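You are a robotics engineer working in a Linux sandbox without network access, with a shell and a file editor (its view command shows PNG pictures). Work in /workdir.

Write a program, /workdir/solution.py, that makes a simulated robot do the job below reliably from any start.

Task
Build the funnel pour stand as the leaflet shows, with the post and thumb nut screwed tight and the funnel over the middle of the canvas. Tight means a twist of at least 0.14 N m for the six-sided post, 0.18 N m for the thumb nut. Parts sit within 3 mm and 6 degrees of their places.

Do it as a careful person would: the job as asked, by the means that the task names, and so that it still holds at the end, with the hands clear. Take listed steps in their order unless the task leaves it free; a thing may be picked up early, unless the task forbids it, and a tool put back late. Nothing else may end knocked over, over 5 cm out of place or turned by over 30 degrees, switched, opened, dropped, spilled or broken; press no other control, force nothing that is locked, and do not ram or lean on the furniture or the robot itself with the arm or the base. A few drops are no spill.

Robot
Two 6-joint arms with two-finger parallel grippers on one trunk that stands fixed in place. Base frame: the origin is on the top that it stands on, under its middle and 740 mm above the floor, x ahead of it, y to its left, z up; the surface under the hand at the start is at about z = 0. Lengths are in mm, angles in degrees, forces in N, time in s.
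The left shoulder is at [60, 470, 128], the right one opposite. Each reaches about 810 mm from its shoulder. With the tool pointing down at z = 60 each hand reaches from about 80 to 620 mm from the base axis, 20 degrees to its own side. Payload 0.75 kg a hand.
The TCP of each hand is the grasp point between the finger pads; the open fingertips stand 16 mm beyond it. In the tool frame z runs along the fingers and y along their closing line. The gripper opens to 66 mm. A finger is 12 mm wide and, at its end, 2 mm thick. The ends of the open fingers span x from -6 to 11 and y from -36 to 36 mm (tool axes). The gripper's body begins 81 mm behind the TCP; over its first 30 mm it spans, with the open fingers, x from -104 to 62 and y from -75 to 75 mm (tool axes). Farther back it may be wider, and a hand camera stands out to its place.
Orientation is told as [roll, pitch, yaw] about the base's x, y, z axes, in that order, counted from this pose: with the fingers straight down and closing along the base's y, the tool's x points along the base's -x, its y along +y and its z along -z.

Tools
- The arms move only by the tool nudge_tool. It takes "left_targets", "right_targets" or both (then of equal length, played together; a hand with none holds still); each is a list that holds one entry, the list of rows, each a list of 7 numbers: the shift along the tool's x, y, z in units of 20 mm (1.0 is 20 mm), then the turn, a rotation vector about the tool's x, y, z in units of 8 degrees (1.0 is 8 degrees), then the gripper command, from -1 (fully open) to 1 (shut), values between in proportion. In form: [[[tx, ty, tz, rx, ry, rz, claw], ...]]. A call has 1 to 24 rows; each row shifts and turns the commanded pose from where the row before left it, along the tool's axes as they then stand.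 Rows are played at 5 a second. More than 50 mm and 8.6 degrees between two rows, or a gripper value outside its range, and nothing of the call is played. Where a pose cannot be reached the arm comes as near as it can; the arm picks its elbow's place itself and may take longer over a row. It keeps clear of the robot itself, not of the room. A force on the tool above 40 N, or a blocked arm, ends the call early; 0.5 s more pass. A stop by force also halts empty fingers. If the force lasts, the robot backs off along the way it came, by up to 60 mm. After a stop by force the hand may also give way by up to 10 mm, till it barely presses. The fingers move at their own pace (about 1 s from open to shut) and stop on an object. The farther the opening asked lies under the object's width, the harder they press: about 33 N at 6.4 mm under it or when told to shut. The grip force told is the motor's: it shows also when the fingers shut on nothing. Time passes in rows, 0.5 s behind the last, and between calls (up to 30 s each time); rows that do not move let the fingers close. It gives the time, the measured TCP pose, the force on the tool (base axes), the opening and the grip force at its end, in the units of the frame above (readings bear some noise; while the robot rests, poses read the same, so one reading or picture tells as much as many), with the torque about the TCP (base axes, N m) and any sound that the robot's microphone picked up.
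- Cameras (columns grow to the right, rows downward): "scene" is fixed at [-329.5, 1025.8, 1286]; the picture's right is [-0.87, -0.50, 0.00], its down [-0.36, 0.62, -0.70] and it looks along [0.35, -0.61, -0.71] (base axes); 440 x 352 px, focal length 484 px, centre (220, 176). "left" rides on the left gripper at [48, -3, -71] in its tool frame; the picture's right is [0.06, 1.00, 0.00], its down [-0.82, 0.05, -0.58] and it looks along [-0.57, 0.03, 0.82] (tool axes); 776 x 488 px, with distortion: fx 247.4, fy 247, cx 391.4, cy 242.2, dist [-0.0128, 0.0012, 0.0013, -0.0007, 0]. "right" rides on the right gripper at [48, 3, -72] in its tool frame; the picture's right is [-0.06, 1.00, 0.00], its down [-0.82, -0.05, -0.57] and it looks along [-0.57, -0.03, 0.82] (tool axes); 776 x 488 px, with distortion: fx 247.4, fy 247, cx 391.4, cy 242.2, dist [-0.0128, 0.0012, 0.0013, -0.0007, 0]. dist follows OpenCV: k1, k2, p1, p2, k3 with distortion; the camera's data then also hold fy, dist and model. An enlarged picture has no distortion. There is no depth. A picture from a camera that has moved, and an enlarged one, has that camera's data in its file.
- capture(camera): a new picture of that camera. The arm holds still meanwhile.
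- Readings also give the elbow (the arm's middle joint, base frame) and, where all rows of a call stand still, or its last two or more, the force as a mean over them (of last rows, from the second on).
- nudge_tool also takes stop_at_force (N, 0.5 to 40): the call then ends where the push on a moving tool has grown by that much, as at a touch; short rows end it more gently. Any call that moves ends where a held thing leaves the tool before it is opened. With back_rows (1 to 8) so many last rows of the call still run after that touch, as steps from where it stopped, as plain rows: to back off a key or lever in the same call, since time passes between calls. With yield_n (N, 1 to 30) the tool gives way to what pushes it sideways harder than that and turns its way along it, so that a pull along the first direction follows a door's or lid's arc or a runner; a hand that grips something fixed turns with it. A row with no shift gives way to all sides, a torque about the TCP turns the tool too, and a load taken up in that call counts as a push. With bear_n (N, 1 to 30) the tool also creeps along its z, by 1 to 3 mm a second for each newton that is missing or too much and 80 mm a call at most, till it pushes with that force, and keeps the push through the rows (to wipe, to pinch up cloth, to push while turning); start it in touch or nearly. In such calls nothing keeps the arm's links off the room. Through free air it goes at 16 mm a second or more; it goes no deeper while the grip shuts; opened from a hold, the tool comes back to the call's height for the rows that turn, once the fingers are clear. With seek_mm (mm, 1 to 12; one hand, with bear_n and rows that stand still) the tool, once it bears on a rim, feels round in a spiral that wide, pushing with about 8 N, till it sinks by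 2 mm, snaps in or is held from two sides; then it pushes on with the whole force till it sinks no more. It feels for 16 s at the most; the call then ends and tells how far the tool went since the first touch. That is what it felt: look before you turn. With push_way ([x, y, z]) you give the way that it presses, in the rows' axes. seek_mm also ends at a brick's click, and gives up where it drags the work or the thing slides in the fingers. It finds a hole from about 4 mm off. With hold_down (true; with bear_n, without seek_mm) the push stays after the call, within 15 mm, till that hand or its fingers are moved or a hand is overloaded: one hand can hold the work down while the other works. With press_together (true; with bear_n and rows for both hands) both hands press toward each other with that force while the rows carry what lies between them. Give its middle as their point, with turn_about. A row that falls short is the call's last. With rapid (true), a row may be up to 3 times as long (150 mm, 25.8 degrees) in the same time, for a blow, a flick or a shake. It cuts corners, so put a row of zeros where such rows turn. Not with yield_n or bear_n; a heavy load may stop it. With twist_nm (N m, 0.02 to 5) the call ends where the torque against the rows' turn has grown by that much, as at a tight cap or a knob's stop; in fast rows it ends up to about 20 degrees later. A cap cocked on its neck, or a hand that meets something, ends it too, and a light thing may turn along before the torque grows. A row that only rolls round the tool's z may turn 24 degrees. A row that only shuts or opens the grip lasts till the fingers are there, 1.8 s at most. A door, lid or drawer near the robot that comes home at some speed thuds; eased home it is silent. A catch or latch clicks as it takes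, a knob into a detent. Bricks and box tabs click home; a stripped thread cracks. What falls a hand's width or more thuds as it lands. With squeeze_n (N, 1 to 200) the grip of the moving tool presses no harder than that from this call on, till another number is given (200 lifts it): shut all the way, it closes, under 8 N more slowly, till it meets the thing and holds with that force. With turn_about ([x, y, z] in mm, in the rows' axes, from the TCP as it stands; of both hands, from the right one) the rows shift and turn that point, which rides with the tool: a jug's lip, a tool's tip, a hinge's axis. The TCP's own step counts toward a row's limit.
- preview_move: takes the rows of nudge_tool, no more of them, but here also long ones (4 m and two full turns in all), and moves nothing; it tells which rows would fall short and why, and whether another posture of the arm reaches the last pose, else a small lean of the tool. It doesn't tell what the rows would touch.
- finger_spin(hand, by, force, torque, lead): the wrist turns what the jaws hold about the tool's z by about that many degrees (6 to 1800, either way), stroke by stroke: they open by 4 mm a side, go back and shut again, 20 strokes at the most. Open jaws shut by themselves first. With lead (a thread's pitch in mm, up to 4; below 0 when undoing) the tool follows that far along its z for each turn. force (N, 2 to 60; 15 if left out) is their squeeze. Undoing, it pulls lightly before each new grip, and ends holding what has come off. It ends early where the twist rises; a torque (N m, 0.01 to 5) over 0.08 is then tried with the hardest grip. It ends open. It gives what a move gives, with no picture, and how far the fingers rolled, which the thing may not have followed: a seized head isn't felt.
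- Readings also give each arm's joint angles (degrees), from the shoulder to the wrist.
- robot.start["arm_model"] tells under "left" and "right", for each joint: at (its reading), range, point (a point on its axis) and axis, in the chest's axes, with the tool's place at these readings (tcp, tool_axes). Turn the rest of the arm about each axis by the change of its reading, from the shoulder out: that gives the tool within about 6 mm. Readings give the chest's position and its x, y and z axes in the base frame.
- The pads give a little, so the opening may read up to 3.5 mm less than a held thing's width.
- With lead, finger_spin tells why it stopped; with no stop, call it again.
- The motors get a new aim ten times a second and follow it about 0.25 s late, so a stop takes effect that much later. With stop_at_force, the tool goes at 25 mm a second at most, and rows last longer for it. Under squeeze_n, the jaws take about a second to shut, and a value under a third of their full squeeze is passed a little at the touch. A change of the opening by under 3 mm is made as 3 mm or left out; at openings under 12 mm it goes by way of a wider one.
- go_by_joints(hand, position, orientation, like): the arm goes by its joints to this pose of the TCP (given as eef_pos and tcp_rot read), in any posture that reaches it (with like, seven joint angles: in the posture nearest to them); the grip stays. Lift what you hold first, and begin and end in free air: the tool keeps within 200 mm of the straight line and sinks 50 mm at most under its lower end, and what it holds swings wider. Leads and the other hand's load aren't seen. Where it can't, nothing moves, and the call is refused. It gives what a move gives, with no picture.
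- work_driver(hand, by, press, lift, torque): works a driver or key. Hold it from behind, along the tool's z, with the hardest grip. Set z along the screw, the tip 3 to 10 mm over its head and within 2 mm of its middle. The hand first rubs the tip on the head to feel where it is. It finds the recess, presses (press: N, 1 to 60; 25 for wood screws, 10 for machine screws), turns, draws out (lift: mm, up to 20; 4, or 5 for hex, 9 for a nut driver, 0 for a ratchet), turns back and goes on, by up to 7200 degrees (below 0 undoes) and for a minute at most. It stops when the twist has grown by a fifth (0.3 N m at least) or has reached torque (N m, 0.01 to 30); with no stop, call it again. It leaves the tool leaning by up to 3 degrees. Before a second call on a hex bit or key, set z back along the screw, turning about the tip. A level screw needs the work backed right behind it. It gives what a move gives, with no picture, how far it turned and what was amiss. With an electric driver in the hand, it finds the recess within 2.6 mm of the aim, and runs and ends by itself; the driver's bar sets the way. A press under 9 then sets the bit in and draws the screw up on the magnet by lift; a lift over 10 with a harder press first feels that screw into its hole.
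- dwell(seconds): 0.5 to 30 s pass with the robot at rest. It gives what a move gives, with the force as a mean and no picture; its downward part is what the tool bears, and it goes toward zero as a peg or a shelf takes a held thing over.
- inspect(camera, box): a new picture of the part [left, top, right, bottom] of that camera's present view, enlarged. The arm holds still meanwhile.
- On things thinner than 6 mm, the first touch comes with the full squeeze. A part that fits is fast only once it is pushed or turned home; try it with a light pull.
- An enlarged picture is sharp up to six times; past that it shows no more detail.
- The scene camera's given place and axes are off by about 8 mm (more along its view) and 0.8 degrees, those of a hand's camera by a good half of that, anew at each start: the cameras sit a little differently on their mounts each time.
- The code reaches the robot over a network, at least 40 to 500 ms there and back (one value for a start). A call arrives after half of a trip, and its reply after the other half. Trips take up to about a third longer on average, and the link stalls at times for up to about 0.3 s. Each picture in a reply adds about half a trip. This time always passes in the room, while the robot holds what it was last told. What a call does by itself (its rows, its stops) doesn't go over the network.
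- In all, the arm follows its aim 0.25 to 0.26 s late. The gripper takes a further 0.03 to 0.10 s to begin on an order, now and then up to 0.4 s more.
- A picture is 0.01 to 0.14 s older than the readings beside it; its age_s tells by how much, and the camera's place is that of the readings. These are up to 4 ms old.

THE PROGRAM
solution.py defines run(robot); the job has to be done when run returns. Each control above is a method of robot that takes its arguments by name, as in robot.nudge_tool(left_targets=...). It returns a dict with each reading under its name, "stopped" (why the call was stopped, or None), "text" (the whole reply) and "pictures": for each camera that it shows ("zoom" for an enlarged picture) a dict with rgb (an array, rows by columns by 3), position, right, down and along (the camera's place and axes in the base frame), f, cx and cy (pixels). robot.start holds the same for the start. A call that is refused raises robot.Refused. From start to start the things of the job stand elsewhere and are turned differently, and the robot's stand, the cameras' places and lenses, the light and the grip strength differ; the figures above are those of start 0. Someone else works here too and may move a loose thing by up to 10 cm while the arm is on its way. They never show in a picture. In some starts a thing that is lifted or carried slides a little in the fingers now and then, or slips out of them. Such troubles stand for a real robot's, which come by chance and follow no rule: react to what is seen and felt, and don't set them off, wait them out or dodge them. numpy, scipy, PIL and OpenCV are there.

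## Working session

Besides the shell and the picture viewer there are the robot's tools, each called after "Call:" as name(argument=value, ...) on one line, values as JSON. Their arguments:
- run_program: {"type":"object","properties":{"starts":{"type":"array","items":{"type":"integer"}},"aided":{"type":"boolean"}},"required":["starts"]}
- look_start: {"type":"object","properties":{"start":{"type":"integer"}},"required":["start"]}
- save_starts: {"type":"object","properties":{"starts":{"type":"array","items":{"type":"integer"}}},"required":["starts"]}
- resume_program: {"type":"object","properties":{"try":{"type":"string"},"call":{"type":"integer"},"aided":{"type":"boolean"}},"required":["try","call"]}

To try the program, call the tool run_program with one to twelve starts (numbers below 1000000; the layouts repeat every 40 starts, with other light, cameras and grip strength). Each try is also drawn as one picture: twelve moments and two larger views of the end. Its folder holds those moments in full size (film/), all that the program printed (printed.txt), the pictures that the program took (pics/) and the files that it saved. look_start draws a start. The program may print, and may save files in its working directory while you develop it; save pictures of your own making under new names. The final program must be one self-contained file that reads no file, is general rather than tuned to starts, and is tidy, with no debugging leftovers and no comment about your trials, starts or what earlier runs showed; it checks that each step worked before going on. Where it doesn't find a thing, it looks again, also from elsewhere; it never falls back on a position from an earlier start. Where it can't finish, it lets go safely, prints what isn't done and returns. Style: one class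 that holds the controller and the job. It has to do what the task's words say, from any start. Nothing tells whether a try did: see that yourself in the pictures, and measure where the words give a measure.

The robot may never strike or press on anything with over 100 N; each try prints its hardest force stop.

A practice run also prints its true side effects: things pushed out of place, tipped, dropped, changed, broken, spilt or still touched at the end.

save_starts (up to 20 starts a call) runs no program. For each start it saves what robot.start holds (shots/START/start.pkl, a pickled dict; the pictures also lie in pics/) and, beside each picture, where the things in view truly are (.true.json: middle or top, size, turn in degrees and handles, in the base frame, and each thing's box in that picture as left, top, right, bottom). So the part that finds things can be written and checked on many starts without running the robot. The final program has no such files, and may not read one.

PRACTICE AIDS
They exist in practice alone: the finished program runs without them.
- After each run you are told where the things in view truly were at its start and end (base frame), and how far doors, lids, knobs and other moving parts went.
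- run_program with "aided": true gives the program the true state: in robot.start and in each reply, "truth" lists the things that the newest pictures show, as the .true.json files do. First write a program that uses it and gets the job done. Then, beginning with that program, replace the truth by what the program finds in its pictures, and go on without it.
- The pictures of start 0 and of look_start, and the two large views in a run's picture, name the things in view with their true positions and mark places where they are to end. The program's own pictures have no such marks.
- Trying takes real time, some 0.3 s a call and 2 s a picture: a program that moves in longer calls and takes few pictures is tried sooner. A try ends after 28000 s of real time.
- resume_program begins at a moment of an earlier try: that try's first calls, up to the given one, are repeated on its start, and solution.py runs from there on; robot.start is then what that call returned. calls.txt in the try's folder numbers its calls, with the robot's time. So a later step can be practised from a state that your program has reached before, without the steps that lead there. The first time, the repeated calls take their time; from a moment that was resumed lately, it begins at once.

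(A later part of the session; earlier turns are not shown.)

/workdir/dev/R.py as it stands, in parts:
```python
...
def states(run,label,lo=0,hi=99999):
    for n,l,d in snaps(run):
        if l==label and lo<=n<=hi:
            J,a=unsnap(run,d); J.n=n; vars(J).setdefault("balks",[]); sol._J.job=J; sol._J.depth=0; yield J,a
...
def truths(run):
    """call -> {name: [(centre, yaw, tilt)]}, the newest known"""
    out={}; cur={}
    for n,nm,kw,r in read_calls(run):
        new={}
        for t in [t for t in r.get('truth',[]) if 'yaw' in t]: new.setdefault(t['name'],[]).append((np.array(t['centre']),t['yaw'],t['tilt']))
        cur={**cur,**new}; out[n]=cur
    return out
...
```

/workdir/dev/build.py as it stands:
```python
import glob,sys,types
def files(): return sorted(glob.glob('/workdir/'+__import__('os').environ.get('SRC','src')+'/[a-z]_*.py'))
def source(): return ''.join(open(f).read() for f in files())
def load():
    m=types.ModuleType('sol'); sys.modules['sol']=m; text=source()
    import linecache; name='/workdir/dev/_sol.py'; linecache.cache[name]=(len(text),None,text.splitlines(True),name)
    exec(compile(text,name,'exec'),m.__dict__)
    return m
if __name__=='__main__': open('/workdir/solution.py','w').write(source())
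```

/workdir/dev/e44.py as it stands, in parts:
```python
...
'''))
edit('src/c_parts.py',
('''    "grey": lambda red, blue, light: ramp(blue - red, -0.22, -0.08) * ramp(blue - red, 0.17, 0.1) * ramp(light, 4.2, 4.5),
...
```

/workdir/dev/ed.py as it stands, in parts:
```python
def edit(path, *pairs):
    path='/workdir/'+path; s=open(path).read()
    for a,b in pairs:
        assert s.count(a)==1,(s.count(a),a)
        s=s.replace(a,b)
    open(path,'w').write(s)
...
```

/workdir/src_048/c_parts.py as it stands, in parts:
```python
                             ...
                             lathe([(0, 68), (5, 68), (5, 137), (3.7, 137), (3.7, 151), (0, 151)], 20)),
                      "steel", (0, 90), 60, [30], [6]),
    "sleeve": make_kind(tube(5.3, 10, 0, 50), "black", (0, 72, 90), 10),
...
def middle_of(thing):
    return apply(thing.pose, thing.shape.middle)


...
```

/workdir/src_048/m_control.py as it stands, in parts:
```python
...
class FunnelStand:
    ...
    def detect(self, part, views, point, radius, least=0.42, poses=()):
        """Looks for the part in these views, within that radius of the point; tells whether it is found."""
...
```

```bash
cd /workdir/dev; for f in ../runs/0{3,4}*_start*/out.txt; do awk -v f=$(basename $(dirname $f)) '/take_hold/{p=$3" "$4} /DROP/{d=1} /SETBACK/{ if(!d && $0 !~ /to be found|be grasped/) print f, p, $0; d=0}' $f; done | grep -v "^03[0-4]" | cut -c1-120; grep -A12 "SETBACK there is no free" ../runs/049_start252/out.txt | cut -c1-150;  grep -B8 "SETBACK there is no free" ../runs/049_start252/out.txt | cut -c1-150
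```

```text
035_start54 divider in #896      SETBACK there is no room for the hand
035_start59 post in #477  SETBACK the post isn't down
035_start60 post in #512  SETBACK the post isn't down
038_start63 funnel in #1261   SETBACK the funnel can't be made out
038_start63 funnel in #1334     SETBACK the ring arm has moved
038_start63 funnel in #1371     SETBACK something is in the left hand's way
038_start63 funnel in #1377     SETBACK a pose is out of reach
038_start67 nut in #853        SETBACK the fingers missed the canvas
038_start67 nut in #1097   SETBACK the nut doesn't come tight
038_start67 nut in #1284   SETBACK the nut doesn't come tight
038_start67 nut in #1457   SETBACK the nut doesn't come tight
039_start71 ring arm #648    SETBACK the nut has moved
042_start104 riser in #196    SETBACK something is in the left hand's way
042_start104 riser in #218    SETBACK something is in the left hand's way
042_start104 riser in #240    SETBACK something is in the left hand's way
042_start104 riser in #262    SETBACK something is in the left hand's way
042_start104 riser in #284    SETBACK something is in the left hand's way
042_start105 divider in #975      SETBACK there is no room for the hand
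042_start105 divider in #985      SETBACK there is no room for the hand
042_start82 funnel in #912    SETBACK the divider has moved
043_start116 post in #432  SETBACK the post isn't down
046_start226 canvas in #326      SETBACK something is in the left hand's way
047_start248 nut in #630      SETBACK the right hand lost its hold
047_start272 sleeve in #529    SETBACK the ring arm has moved
049_start252 sleeve in #581    SETBACK there is no free way
049_start252 ring arm #666    SETBACK the nut has moved
#581    SETBACK there is no free way
#581  recover
#587    track_pan True [262.6   1.1   0.2] t0 h91 0.63/0.33 
#587    place_pan 30.0
#587      plan_pan_place [262.6   1.1   0.2] t0 h91 
#587  STEP 9
#587  install sleeve
#596    track_pan True [263.2   0.4   1. ] t0 h91 0.65/0.79 
#596    find sleeve [183.   -0.1  79. ] t0 h31 0.85/0.92 
#596    on_seat True [ 0.3 -1.6 -0.2] 
#596  STEP 10
#596  install ring arm
#605    find ring arm [ 392.  -415.4    6.9] t0 h157 0.58/0.84 
#553    take_hold sleeve in tool [20.3 -0.2 19.9] h-180 F[10.9  2.7 -0.7] gap 17.8 
#554    insert right sleeve
#561      measure_grip in tool [20.7  0.8 19.9] axis [-92.1  -0.6 -38.9] h178 0.93 
#561      track_pan False [262.6   0.   -0.4] t1 h91 0.00/0.00 
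#561      track_base [181.7  -1.4  10.1] t0 h-179 0.59 
#571      feel_down True foot [-0.  -0.6 77.8] 
#578      lower True miss [ 0.6  0.5 -0.3] F[-0.3 -2.7  8.2] gap 17.8 
#581    route NONE [139.4 -27.8 121.4] lean 67>31 -> [198.6 -24.6 182.3] lean 10>120 
#581    SETBACK there is no free way
```

```bash
cd /workdir/dev; cat > t31.py <<'E'
"""leaning posts: detect offline"""
from R import *
import time,sys
run,lo,hi=sys.argv[1],int(sys.argv[2]),int(sys.argv[3])
T=truths(run); print(T[max(T)]['six-sided post'])
for J,(a,k) in states(run,'detect',lo,hi):
    if a[0].name!='post': continue
    t=time.time(); print(J.n,a[2].round(),a[3],len(a[1])); r=J.detect(*a,**k); print('  ->',r,middle_of(a[0]),'%.0fs'%(time.time()-t),flush=True)
E
python3 - <<'E'
from ed import *
edit('src/c_parts.py',('"steel", (0, 90), 60, [30], [6])','"steel", (0, 62, 70, 78, 90), 60, [30], [6])'))
E
(timeout 400 python3 t31.py 049_start251 420 432 > /tmp/a.txt & timeout 400 python3 t31.py 049_start254 465 477 > /tmp/b.txt; wait); cat /tmp/a.txt /tmp/b.txt
```

```text
[(array([232., -31.,  51.]), -145.0, 64)]
422 [301. -44.  86.] 25 4
   find post [296.3 -11.2  22.9] t91 h176 0.37/0.22 (4s)
  -> False [301.  -43.7  86.3] 4s
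422 [301. -44.  86.] 130 4
   find post [357.9  63.5  89. ] t116 h-28 0.51/0.37 (4s)
  -> True [341.3 129.6  56.4] 4s
431 [301. -44.  15.] 190 3
   find post [529.5 -80.3  16.5] t67 h-106 0.45/0.15 (4s)
  -> True [ 473.1 -120.7   46.1] 4s
[(array([201.,   1.,  42.]), 141.0, 72)]
467 [273. -27.  84.] 25 4
   find post [302.8  19.3  63.3] t70 h-116 0.27/0.18 (3s)
  -> False [272.6 -26.7  84.4] 3s
467 [273. -27.  84.] 130 4
   find post [ 289.8 -134.7   19.8] t91 h177 0.26/0.18 (4s)
   find post [  98.4 -110.8   17.2] t60 h70 0.24/0.20 
  -> False [272.6 -26.7  84.4] 44s
476 [273. -27.  15.] 190 3
   find post [ 544.8 -146.2   14.9] t63 h-131 0.45/0.08 (4s)
  -> True [ 477.7 -150.3   49.3] 4s
```

```bash
cd /workdir; diff -r src src_048; cp src_048/* src/; cd dev; python3 build.py; cd ..; wc solution.py; awk 'length>120' solution.py | head; diff solution.py solution_044.py | wc -l; python3 -c "import ast;ast.parse(open('solution.py').read())"; cat dev/acc.py
```

```text
diff -r src/c_parts.py src_048/c_parts.py
64c64
<                       "steel", (0, 62, 70, 78, 90), 60, [30], [6]),
---
>                       "steel", (0, 90), 60, [30], [6]),
  2143  13817 109184 solution.py
136
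import numpy as np
def report(rows):
    for s,(px,py,pa),(cx,cy,ca),(fx,fy),(dx,dy,da),(rx,ry,ra),(ox,oy) in rows:
        a=np.radians(pa); R=np.array([[np.cos(a),np.sin(a)],[-np.sin(a),np.cos(a)]]); L=lambda x,y:R@[x-px,y-py]
        w=lambda v,p:(v+p/2)%p-p/2
        c,f,d=(L(*p)-[0,-25] for p in((cx,cy),(fx,fy),(dx,dy)))
        print(s,'canvas %.1f (%+d deg)'%(np.hypot(*c),w(ca-pa,180)),'funnel %.1f'%np.hypot(*f),'over canvas %.1f'%np.hypot(*(f-c)),'divider %.1f (%+d deg)'%(np.hypot(*d),w(da-pa,90)),'ring %.1f (%+d deg)'%(np.hypot(*(L(rx,ry)-[0,20])),w(ra-pa,360)),'post %.1f'%np.hypot(*(L(ox,oy)-[0,80])), 'div local',d.round(1),'canvas local',c.round(1))
```

```bash
cd /workdir; cp solution.py solution_050.py; sed -n 1,420p solution.py
```

```text
"""Builds the funnel pour stand with two arms, guided by the hand cameras.

The arms first learn their own errors from the outlines of the two boards and the pan. Each part is then found by
fitting its shape to the pictures, grasped, measured in the fingers, put on and looked at again. A step that goes
wrong raises a Setback and is tried anew from a fresh look.

Lengths are in mm, angles in degrees, forces in N. A pose is a 4 x 4 matrix.
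"""
from functools import cache
from types import SimpleNamespace as Record

import cv2
import numpy as np
from scipy import ndimage
from scipy.spatial import ConvexHull, cKDTree
from scipy.spatial.transform import Rotation

X, Y, Z = np.eye(3)
STAR = np.r_[np.eye(3), -np.eye(3)]
RAD = np.pi / 180


# ---------------------------------------------------------------- rigid motions

def length(v):
    return np.linalg.norm(v, axis=-1)


def unit(v):
    v = np.asarray(v, float)
    return v / np.maximum(length(v), 1e-12)[..., None]


def dot(a, b):
    return np.einsum("...i,...i->...", a, b)


def angle(a, b):
    return np.arccos(np.clip(dot(unit(a), unit(b)), -1, 1)) / RAD


def wrap(degrees, period=360):
    return (degrees + period / 2) % period - period / 2


def heading(v):
    return np.arctan2(v[..., 1], v[..., 0]) / RAD


def ramp(value, low, high):
    return np.clip((value - low) / (high - low), 0, 1)


def band(value, rises, risen, falls, fallen):
    return ramp(value, rises, risen) * ramp(value, fallen, falls)


def frame(axes=np.eye(3), origin=(0, 0, 0)):
    axes, origin = np.asarray(axes, float), np.asarray(origin, float)
    pose = np.zeros(np.broadcast_shapes(axes.shape[:-2], origin.shape[:-1]) + (4, 4))
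    pose[..., :3, :3], pose[..., :3, 3], pose[..., 3, 3] = axes, origin, 1
    return pose


def shift(by):
    return frame(origin=by)


def turn(axis, degrees):
    """The rotation about an axis through the origin; one for each angle given."""
    cross = np.cross(np.eye(3), unit(axis))
    a = np.asarray(degrees, float)[..., None, None] * RAD
    return frame(np.eye(3) + np.sin(a) * cross + (1 - np.cos(a)) * cross @ cross)


def turn_about(point, axis, degrees):
    return shift(point) @ turn(axis, degrees) @ shift(-np.asarray(point))


def swing(a, b):
    """The least rotation that takes direction a to direction b."""
    return turn(np.cross(a, b), angle(a, b))


def motion(twist):
    """The pose given by a shift and a rotation vector."""
    return shift(twist[:3]) @ turn(twist[3:], length(twist[3:]))


def twist_of(pose):
    return np.r_[pose[:3, 3], Rotation.from_matrix(pose[:3, :3]).as_rotvec(degrees=True)]


def inverse(pose):
    axes = np.swapaxes(pose[..., :3, :3], -1, -2)
    return frame(axes, -(axes @ pose[..., :3, 3:])[..., 0])


def apply(pose, points):
    return np.asarray(points, float) @ pose[:3, :3].T + pose[:3, 3]


def between(a, b, share):
    """The pose that lies the given share of the way from a to b."""
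    return a @ motion(twist_of(inverse(a) @ b) * share)


def twists(pose):
    """Columns: what unit shifts along, and turns about, the pose's axes are in the base frame."""
    axes, origin = pose[:3, :3], pose[:3, 3]
    return np.block([[axes, np.cross(origin, axes.T).T * RAD], [np.zeros((3, 3)), axes * RAD]])


def steps(low, high, size):
    return np.arange(low, high + size / 2, size)


def grid(*axes):
    return np.stack(np.meshgrid(*axes, indexing="ij"), -1)


# ---------------------------------------------------------------- arms

DOWN = turn(Y, 180)
JOINTS = [0, 1, 3, 4, 5, 6]
ERROR_SPREAD = np.repeat([2.5, 2.5, 5, 0.3, 1.5, 0.5], 3) + 7 * (np.arange(18) == 14)


def read_pose(reply, hand):
    axes = Rotation.from_euler("xyz", reply[hand + "_tcp_rot"], degrees=True).as_matrix()
    return frame(axes, reply[hand + "_eef_pos"]) @ DOWN


def camera_pose(picture):
    axes = np.array([picture["right"], picture["down"], picture["along"]]).T
    return frame(Rotation.from_matrix(axes).as_matrix(), picture["position"])


def camera_lens(picture):
    return Record(size=np.array(picture["rgb"].shape[1::-1]), centre=np.array([picture["cx"], picture["cy"]]),
                  focus=np.array([picture["f"], picture.get("fy", picture["f"])]),
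                  dist=picture.get("dist", np.zeros(5)))


def make_arm(start, hand):
    """An arm's measures, its errors (none known yet) and its state."""
    model, picture = start["arm_model"][hand], start["pictures"][hand]
    _, shoulder, elbow, _, wrist, _ = np.array(model["point"])[JOINTS]
    tcp, upper = np.array(model["tcp"]), elbow - shoulder
    sense = np.array([1, 1, 1, 1, 1, 1] if model["axis"][0][2] > 0 else [-1, 1, 1, -1, 1, -1])
    arm = Record(
        hand=hand, side=np.sign(shoulder[1]), shoulder=shoulder + start["chest position"],
        links=length(np.array([upper, wrist - elbow, tcp - wrist])),
        crank=np.arctan2(length(upper[:2]), upper[2]) / RAD - model["at"][1],
        limits=np.sort(np.array(model["range"])[JOINTS] * sense[:, None]),
        told_mount=inverse(read_pose(start, hand)) @ camera_pose(picture), lens=camera_lens(picture),
        tint=np.zeros(3), play=np.zeros(6), claw=-1.0, parked=False, held=None, grip=None, width=0, source=None)
    set_errors(arm, np.zeros(18))
    return arm


def set_errors(arm, errors):
    """Six joint offsets, the twist of the arm's foot and the twist of its camera on the mount."""
    arm.errors, arm.offsets = errors, errors[:6]
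    arm.base = shift(arm.shoulder) @ motion(errors[6:12]) @ shift(-arm.shoulder)
    arm.mount = arm.told_mount @ motion(errors[12:])


def link_poses(arm, q):
    """The frames of the six joints and of the tool, for the angles q."""
    q = np.moveaxis(np.asarray(q, float), -1, 0)
    waist = shift(arm.shoulder) @ turn(Z, q[0])
    upper = waist @ turn(Y, q[1] + arm.crank)
    fore = upper @ shift(arm.links[0] * Z) @ turn(Y, q[2] - arm.crank)
    roll = fore @ shift(arm.links[1] * Z) @ turn(Z, q[3])
    wrist = roll @ turn(Y, q[4])
    flange = wrist @ turn(Z, q[5])
    return waist, upper, fore, roll, wrist, flange, flange @ shift(arm.links[2] * Z)


def told_tool(arm, q):
    return link_poses(arm, q)[-1]


def told_joints(arm, pose):
    """The joint angles at which the tool reads the given pose or poses."""
    upper, fore, hand = arm.links
    wrist = pose[..., :3, 3] - hand * pose[..., :3, 2] - arm.shoulder
    span = length(wrist)
    bend = np.arccos(np.clip((span ** 2 - upper ** 2 - fore ** 2) / (2 * upper * fore), -1, 1))
    lean = (np.arctan2(length(wrist[..., :2]), wrist[..., 2])
            - np.arctan2(fore * np.sin(bend), upper + fore * np.cos(bend)))
    rest = turn(Y, -(lean + bend) / RAD) @ turn(Z, -heading(wrist)) @ pose
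    return np.stack([heading(wrist), lean / RAD - arm.crank, bend / RAD + arm.crank, heading(rest[..., :3, 2]),
                     angle(rest[..., :3, 2], Z), heading(rest[..., 2, :3] * [-1, 1, 1])], -1)


def true_tool(arm, q):
    return arm.base @ told_tool(arm, q + arm.offsets)


def joints_for(arm, pose):
    """The joint readings at which the tool truly stands at the given pose or poses."""
    return told_joints(arm, inverse(arm.base) @ pose) - arm.offsets


def joint_slack(arm, q):
    """How far each joint's aim leads it for the arm's weight, and at most for its friction."""
    load = length(link_poses(arm, q)[3][..., :2, 3] - arm.shoulder[:2])[..., None] / 480
    return (load * [0, -1.1, 0, 0, 0, 0] + [0, 0, -0.45, 0, 0, 0],
            load * [0, 0.75, 0, 0, 0, 0] + [0.12, 0, 0.26, 0.1, 0.18, 0.15])


def pole_distance(arm, q):
    """How near the forearm comes to the axis of the trunk's pole, which leans back."""
    waist, upper, fore = RAD * np.array([q[..., 0], q[..., 1] + arm.crank, q[..., 1] + q[..., 2]])[..., None]
    out, up = (arm.links[0] * f(upper) + arm.links[1] * steps(0.6, 1, 0.1) * f(fore) for f in (np.sin, np.cos))
    x, y, z = arm.shoulder
    return np.hypot(0.95 * (x + out * np.cos(waist)) + 0.31 * (z + up - 90), y + out * np.sin(waist)).min(-1)


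def leeway(arm, q):
    """Degrees left before a joint's limit, the stretched elbow, the straight wrist or the trunk's pole."""
    bend = np.minimum(q[..., 2], q[..., 2] + arm.offsets[2]) - arm.crank
    ends = np.minimum(q - arm.limits[:, 0], arm.limits[:, 1] - q).min(-1)
    pole = np.minimum(pole_distance(arm, q), pole_distance(arm, q + arm.offsets))
    return np.minimum.reduce([ends, bend - 15, q[..., 4] - 10, (pole - 80) / 1.5])


def tool_pose(point, yaw=0, lean=0, toward=0):
    """The tool turned by yaw from its home, then leant so that its tips point toward a heading."""
    return shift(point) @ turn(turn(Z, toward)[:3, 1], -lean) @ turn(Z, yaw) @ DOWN


def park_pose(arm):
    return tool_pose((200, arm.side * 350, 260))


# ---------------------------------------------------------------- shapes

def solid(corners, faces):
    """A closed triangle mesh with its creases, ready for outlines and lines of sight."""
    corners, faces = np.asarray(corners, float), np.asarray(faces)
    a, b, c = corners[faces.T]
    normals = np.cross(b - a, c - a)
    real = length(normals) > 1e-9
    faces, normals = faces[real], unit(normals[real])
    sharing = {}
    for number, face in enumerate(faces):
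        for k in range(3):
            sharing.setdefault(tuple(sorted((face[k], face[k - 1]))), []).append(number)
    ends, sides = (np.array(x) for x in zip(*sharing.items()))
    fold = angle(*normals[sides.T])
    middle = (corners.min(0) + corners.max(0)) / 2
    return Record(corners=corners, faces=faces, normals=normals, a=a[real], ab=(b - a)[real], ac=(c - a)[real],
                  ends=corners[ends[fold > 0.3]], sides=sides[fold > 0.3], sharp=fold[fold > 0.3] > 35,
                  middle=middle, radius=length(corners - middle).max())


def lathe(profile, sides=36, phase=0):
    """The solid swept about z by a profile of (radius, height), listed from the bottom outward and up."""
    around = turn(Z, phase + np.arange(sides) * 360 / sides)[:, :3, 0]
    corners, rings = [], []
    for radius, height in profile:
        rings.append(len(corners) + np.arange(sides) * (radius > 0))
        corners += list(radius * around + height * Z) if radius else [height * Z]
    faces = []
    for low, high in zip(rings, rings[1:] + rings[:int(profile[0][0] > 0)]):
        faces += list(zip(low, np.roll(low, -1), np.roll(high, -1))) + list(zip(low, np.roll(high, -1), high))
    return solid(corners, faces)


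def rod(radius, low, high, sides=36, phase=0):
    return lathe([(0, low), (radius, low), (radius, high), (0, high)], sides, phase)


def tube(inner, outer, low, high):
    return lathe([(inner, low), (outer, low), (outer, high), (inner, high)])


def hull(points):
    points = np.asarray(points, float)
    skin = ConvexHull(points)
    a, b, c = points[skin.simplices.T]
    outward = dot(np.cross(b - a, c - a), skin.equations[:, :3]) > 0
    return solid(points, np.where(outward[:, None], skin.simplices, skin.simplices[:, ::-1]))


def block(x, y, z):
    return hull(grid(x, y, z).reshape(-1, 3))


def moved(shape, pose):
    return solid(apply(pose, shape.corners), shape.faces)


def joined(*shapes):
    firsts = np.cumsum([0] + [len(s.corners) for s in shapes])
    return solid(np.vstack([s.corners for s in shapes]), np.vstack([s.faces + n for s, n in zip(shapes, firsts)]))


def resting(shape, pose):
    """The pose, shifted so that the shape rests on the level 0 with its middle over the origin."""
    return shift(-apply(pose, shape.middle) * [1, 1, 0] - apply(pose, shape.corners)[:, 2].min() * Z) @ pose


def hides(shape, eye, points):
    """Which points lie behind the shape, seen from the eye; all in the shape's frame."""
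    rays, hidden, to_middle = points - eye, np.zeros(len(points), bool), shape.middle - eye
    spans = length(rays)
    along = np.clip(rays @ to_middle / spans, 0, spans)
    near = np.flatnonzero(along * (along - 2 * rays @ to_middle / spans) + to_middle @ to_middle < shape.radius ** 2)
    if len(near):
        front = dot(shape.normals, eye - shape.a) > 0
        origin, ab, ac = eye - shape.a[front], shape.ab[front], shape.ac[front]
        planes = np.array([np.cross(ac, ab).T, np.cross(ac, origin).T, np.cross(origin, ab).T], np.float32)
        height = -dot(origin, planes[0].T).astype(np.float32)
        for some in np.array_split(near, 1 + len(near) // 1000):
            scale, u, v = rays[some].astype(np.float32) @ planes
            hidden[some] = ((np.minimum(u, v) > -1e-5 * scale) & (u + v < (1 + 1e-5) * scale)
                            & (height < scale * (1 - 0.3 / spans[some, None]).astype(np.float32))).any(1)
    return hidden


def visible_edges(shape, eye, spacing):
    """Points on the edges in sight, the way across each edge, and whether it is on the silhouette."""
    front = (dot(shape.normals, eye - shape.a) > 0)[shape.sides]
    limb = front[:, 0] != front[:, 1]
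    used = np.flatnonzero(limb | front[:, 0] & shape.sharp)
    first, last = shape.ends[used, 0], shape.ends[used, 1]
    run = np.r_[0, np.cumsum(length(last - first))]
    at = np.arange(spacing / 2, run[-1], spacing)
    edge = np.searchsorted(run, at) - 1
    along = unit(last - first)[edge]
    points = first[edge] + along * (at - run[edge])[:, None]
    across = unit(np.cross(along, points - eye))
    across *= np.where(dot(across, shape.normals[shape.sides[used[edge]]].sum(1)) < 0, -1, 1)[:, None]
    limb = limb[used[edge]]
    seen = ~hides(shape, eye, points + 0.05 * across * limb[:, None])
    points, across, limb = points[seen], across[seen], limb[seen]
    return points, across, limb & ~hides(shape, eye, eye + 9 * (points + 0.7 * across - eye))


def skin_points(shape, spacing=4):
    """Points that cover the shape's surface about that far apart."""
    points = []
    for a, ab, ac in zip(shape.a, shape.ab, shape.ac):
        u, v = grid(*(np.linspace(0, 1, 2 + int(length(side) / spacing * 1.5)) for side in (ab, ac))).reshape(-1, 2).T
        points.append((a + u[:, None] * ab + v[:, None] * ac)[u + v < 1.001])
    points = np.vstack(points)
    return points[np.unique(np.round(points / spacing), axis=0, return_index=True)[1]]


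# ---------------------------------------------------------------- the things of the job
# A colour class maps red, blue and light (see log_colour) to a fit from 0 to 1.

WOOD = np.array([0.09, -0.19, 5.25])
COLOURS = {
    "slate": lambda red, blue, light: ramp(blue - red, -0.2, 0.15),
    "grey": lambda red, blue, light: band(blue - red, -0.22, -0.08, 0.1, 0.17) * ramp(light, 4.2, 4.5),
    "white": lambda red, blue, light: band(blue - red, -0.22, -0.08, 0.07, 0.19) * ramp(light, 4.3, 4.8),
    "steel": lambda red, blue, light: band(blue - red, -0.28, -0.12, 0.4, 0.6),
    "black": lambda red, blue, light: ramp(light, 4.55, 4.15) * ramp(abs(blue - red), 0.5, 0.3),
    "blue": lambda red, blue, light: ramp(blue - red, 0.35, 0.75),
    "yellow": lambda red, blue, light: ramp(red - blue * 2.5, 0.9, 1.7) * ramp(red + blue * 0.6, 0.05, -0.1),
    "red": lambda red, blue, light: ramp(red, 0.3, 0.65),
    "cloth": lambda red, blue, light: np.maximum(ramp(red, 0.25, 0.4), ramp(blue, -0.35, -0.5)),
}
FINGER_SECTIONS = [(16.5, (-3, 8), (0, 2.5)), (-44, (-27, 29), (3, 26)), (-81, (-22, 27), (5, 26))]
FINGER = hull([(x, y, z) for z, xs, ys in FINGER_SECTIONS for x in xs for y in ys])
FINGERS = [(side, hull(FINGER.corners * [1, side, 1])) for side in (1, -1)]
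OPEN = 66
# In the pan's frame: the height of its floor, its pins and its stud, and the canvas's middle.
FLOOR = 8
PINS = np.array([(-60, 11, FLOOR), (60, 11, FLOOR), (-60, -61, FLOOR), (60, -61, FLOOR)], float)
STUD = np.array([0, 80, FLOOR], float)
MIDDLE = PINS.mean(0)
RIM = np.delete(grid((-75, 0, 75), (-50, 0, 50), [16]).reshape(-1, 3), 4, 0)
TRAY = lathe([(0, 0), (155.6, 0), (155.6, 16), (151.3, 16), (151.3, FLOOR), (0, FLOOR)], 4, 45)
PEGS = joined(*(moved(lathe([(0, 0), (4, 0), (4, 10.3), (2.3, 12), (0, 12)], 16), shift(pin)) for pin in PINS),
              moved(lathe([(0, 0), (3.7, 0), (3.7, 13.2), (3, 14), (0, 14)], 16), shift(STUD)))


def make_kind(shape, colour=None, tilts=(0,), period=360, spins=(0,), levels=(1, 6)):
    """A kind of thing: its shape and colour, and the tilts, turns and heights at which it may rest."""
    def rest(pose, level):
        return shift((level - apply(pose, shape.corners)[:, 2].min()) * Z - apply(pose, centre) * [1, 1, 0]) @ pose

    skin = skin_points(shape, np.clip(shape.radius / 40, 3, 7))
    centre = skin.mean(0)
    rests = [[turn(Z, yaw) @ turn(Y, tilt) @ turn(Z, spin) for yaw in yaws for spin in spins] for tilt in tilts
             for yaws in (np.arange(0, 360, 10).reshape(4, -1) if tilt % 180 else [np.arange(0, period, 10)])]
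    rests = [np.array([rest(pose, level) for pose in poses for level in levels]) for poses in rests]
    widths = length(shape.corners[:, :2])
    waist = shape.corners[widths > 0.8 * widths.max(), 2]
    return Record(shape=shape, colour=COLOURS.get(colour), skin=skin, rests=rests, tilts=tilts, period=period,
                  flip=turn_about((waist.min() + waist.max()) / 2 * Z, X, 180))


KINDS = {
    "board": make_kind(block((-125, 125), (-110, 110), (0, 6)), "slate", period=10, levels=[0]),
    "tray": make_kind(TRAY, "grey", period=90, levels=[0]),
    "pegs": make_kind(PEGS),
    "pan": make_kind(joined(TRAY, PEGS), "grey"),
    "leaflet": make_kind(hull([(x, y, z) for x, z in ((-93, 0), (93, 0), (0, 265)) for y in (-210, 210)]), "white"),
    "cover": make_kind(block((-110, 110), (-110, 110), (0, 35))),
    "holder": make_kind(tube(20.3, 29, 0, 56)),
    "block": make_kind(block((-50, 50), (-20, 20), (0, 35))),
    "peg": make_kind(rod(4, 0, 14, 12)),
    "riser": make_kind(lathe([(0, 14), (4.3, 14), (4.3, 0), (14, 0), (14, 4.5), (12.35, 4.5), (11.55, 30), (0, 30)]),
                       "white", (0, 21, 94, 180), 10),
    "canvas": make_kind(block((-75, 75), (-50, 50), (0, 16)), "white", period=180, levels=(4, 41)),
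    "post": make_kind(joined(rod(12, 0, 68, 6),
                             lathe([(0, 68), (5, 68), (5, 137), (3.7, 137), (3.7, 151), (0, 151)], 20)),
                      "steel", (0, 90), 60, [30], [6]),
    "sleeve": make_kind(tube(5.3, 10, 0, 50), "black", (0, 72, 90), 10),
    "ring arm": make_kind(joined(tube(5.3, 12, 0, 20), moved(tube(20, 28, 0, 8), shift(105 * X)),
                                 block((10, 79), (-7, 7), (0, 8)), block((10, 71), (-4, 4), (8, 17))),
                          "blue", (0, 180)),
    "nut": make_kind(joined(tube(4.4, 14.65, 5, 15), tube(4.4, 8.5, 0, 5)), "yellow", (0, 35, 90, 180), 10),
```

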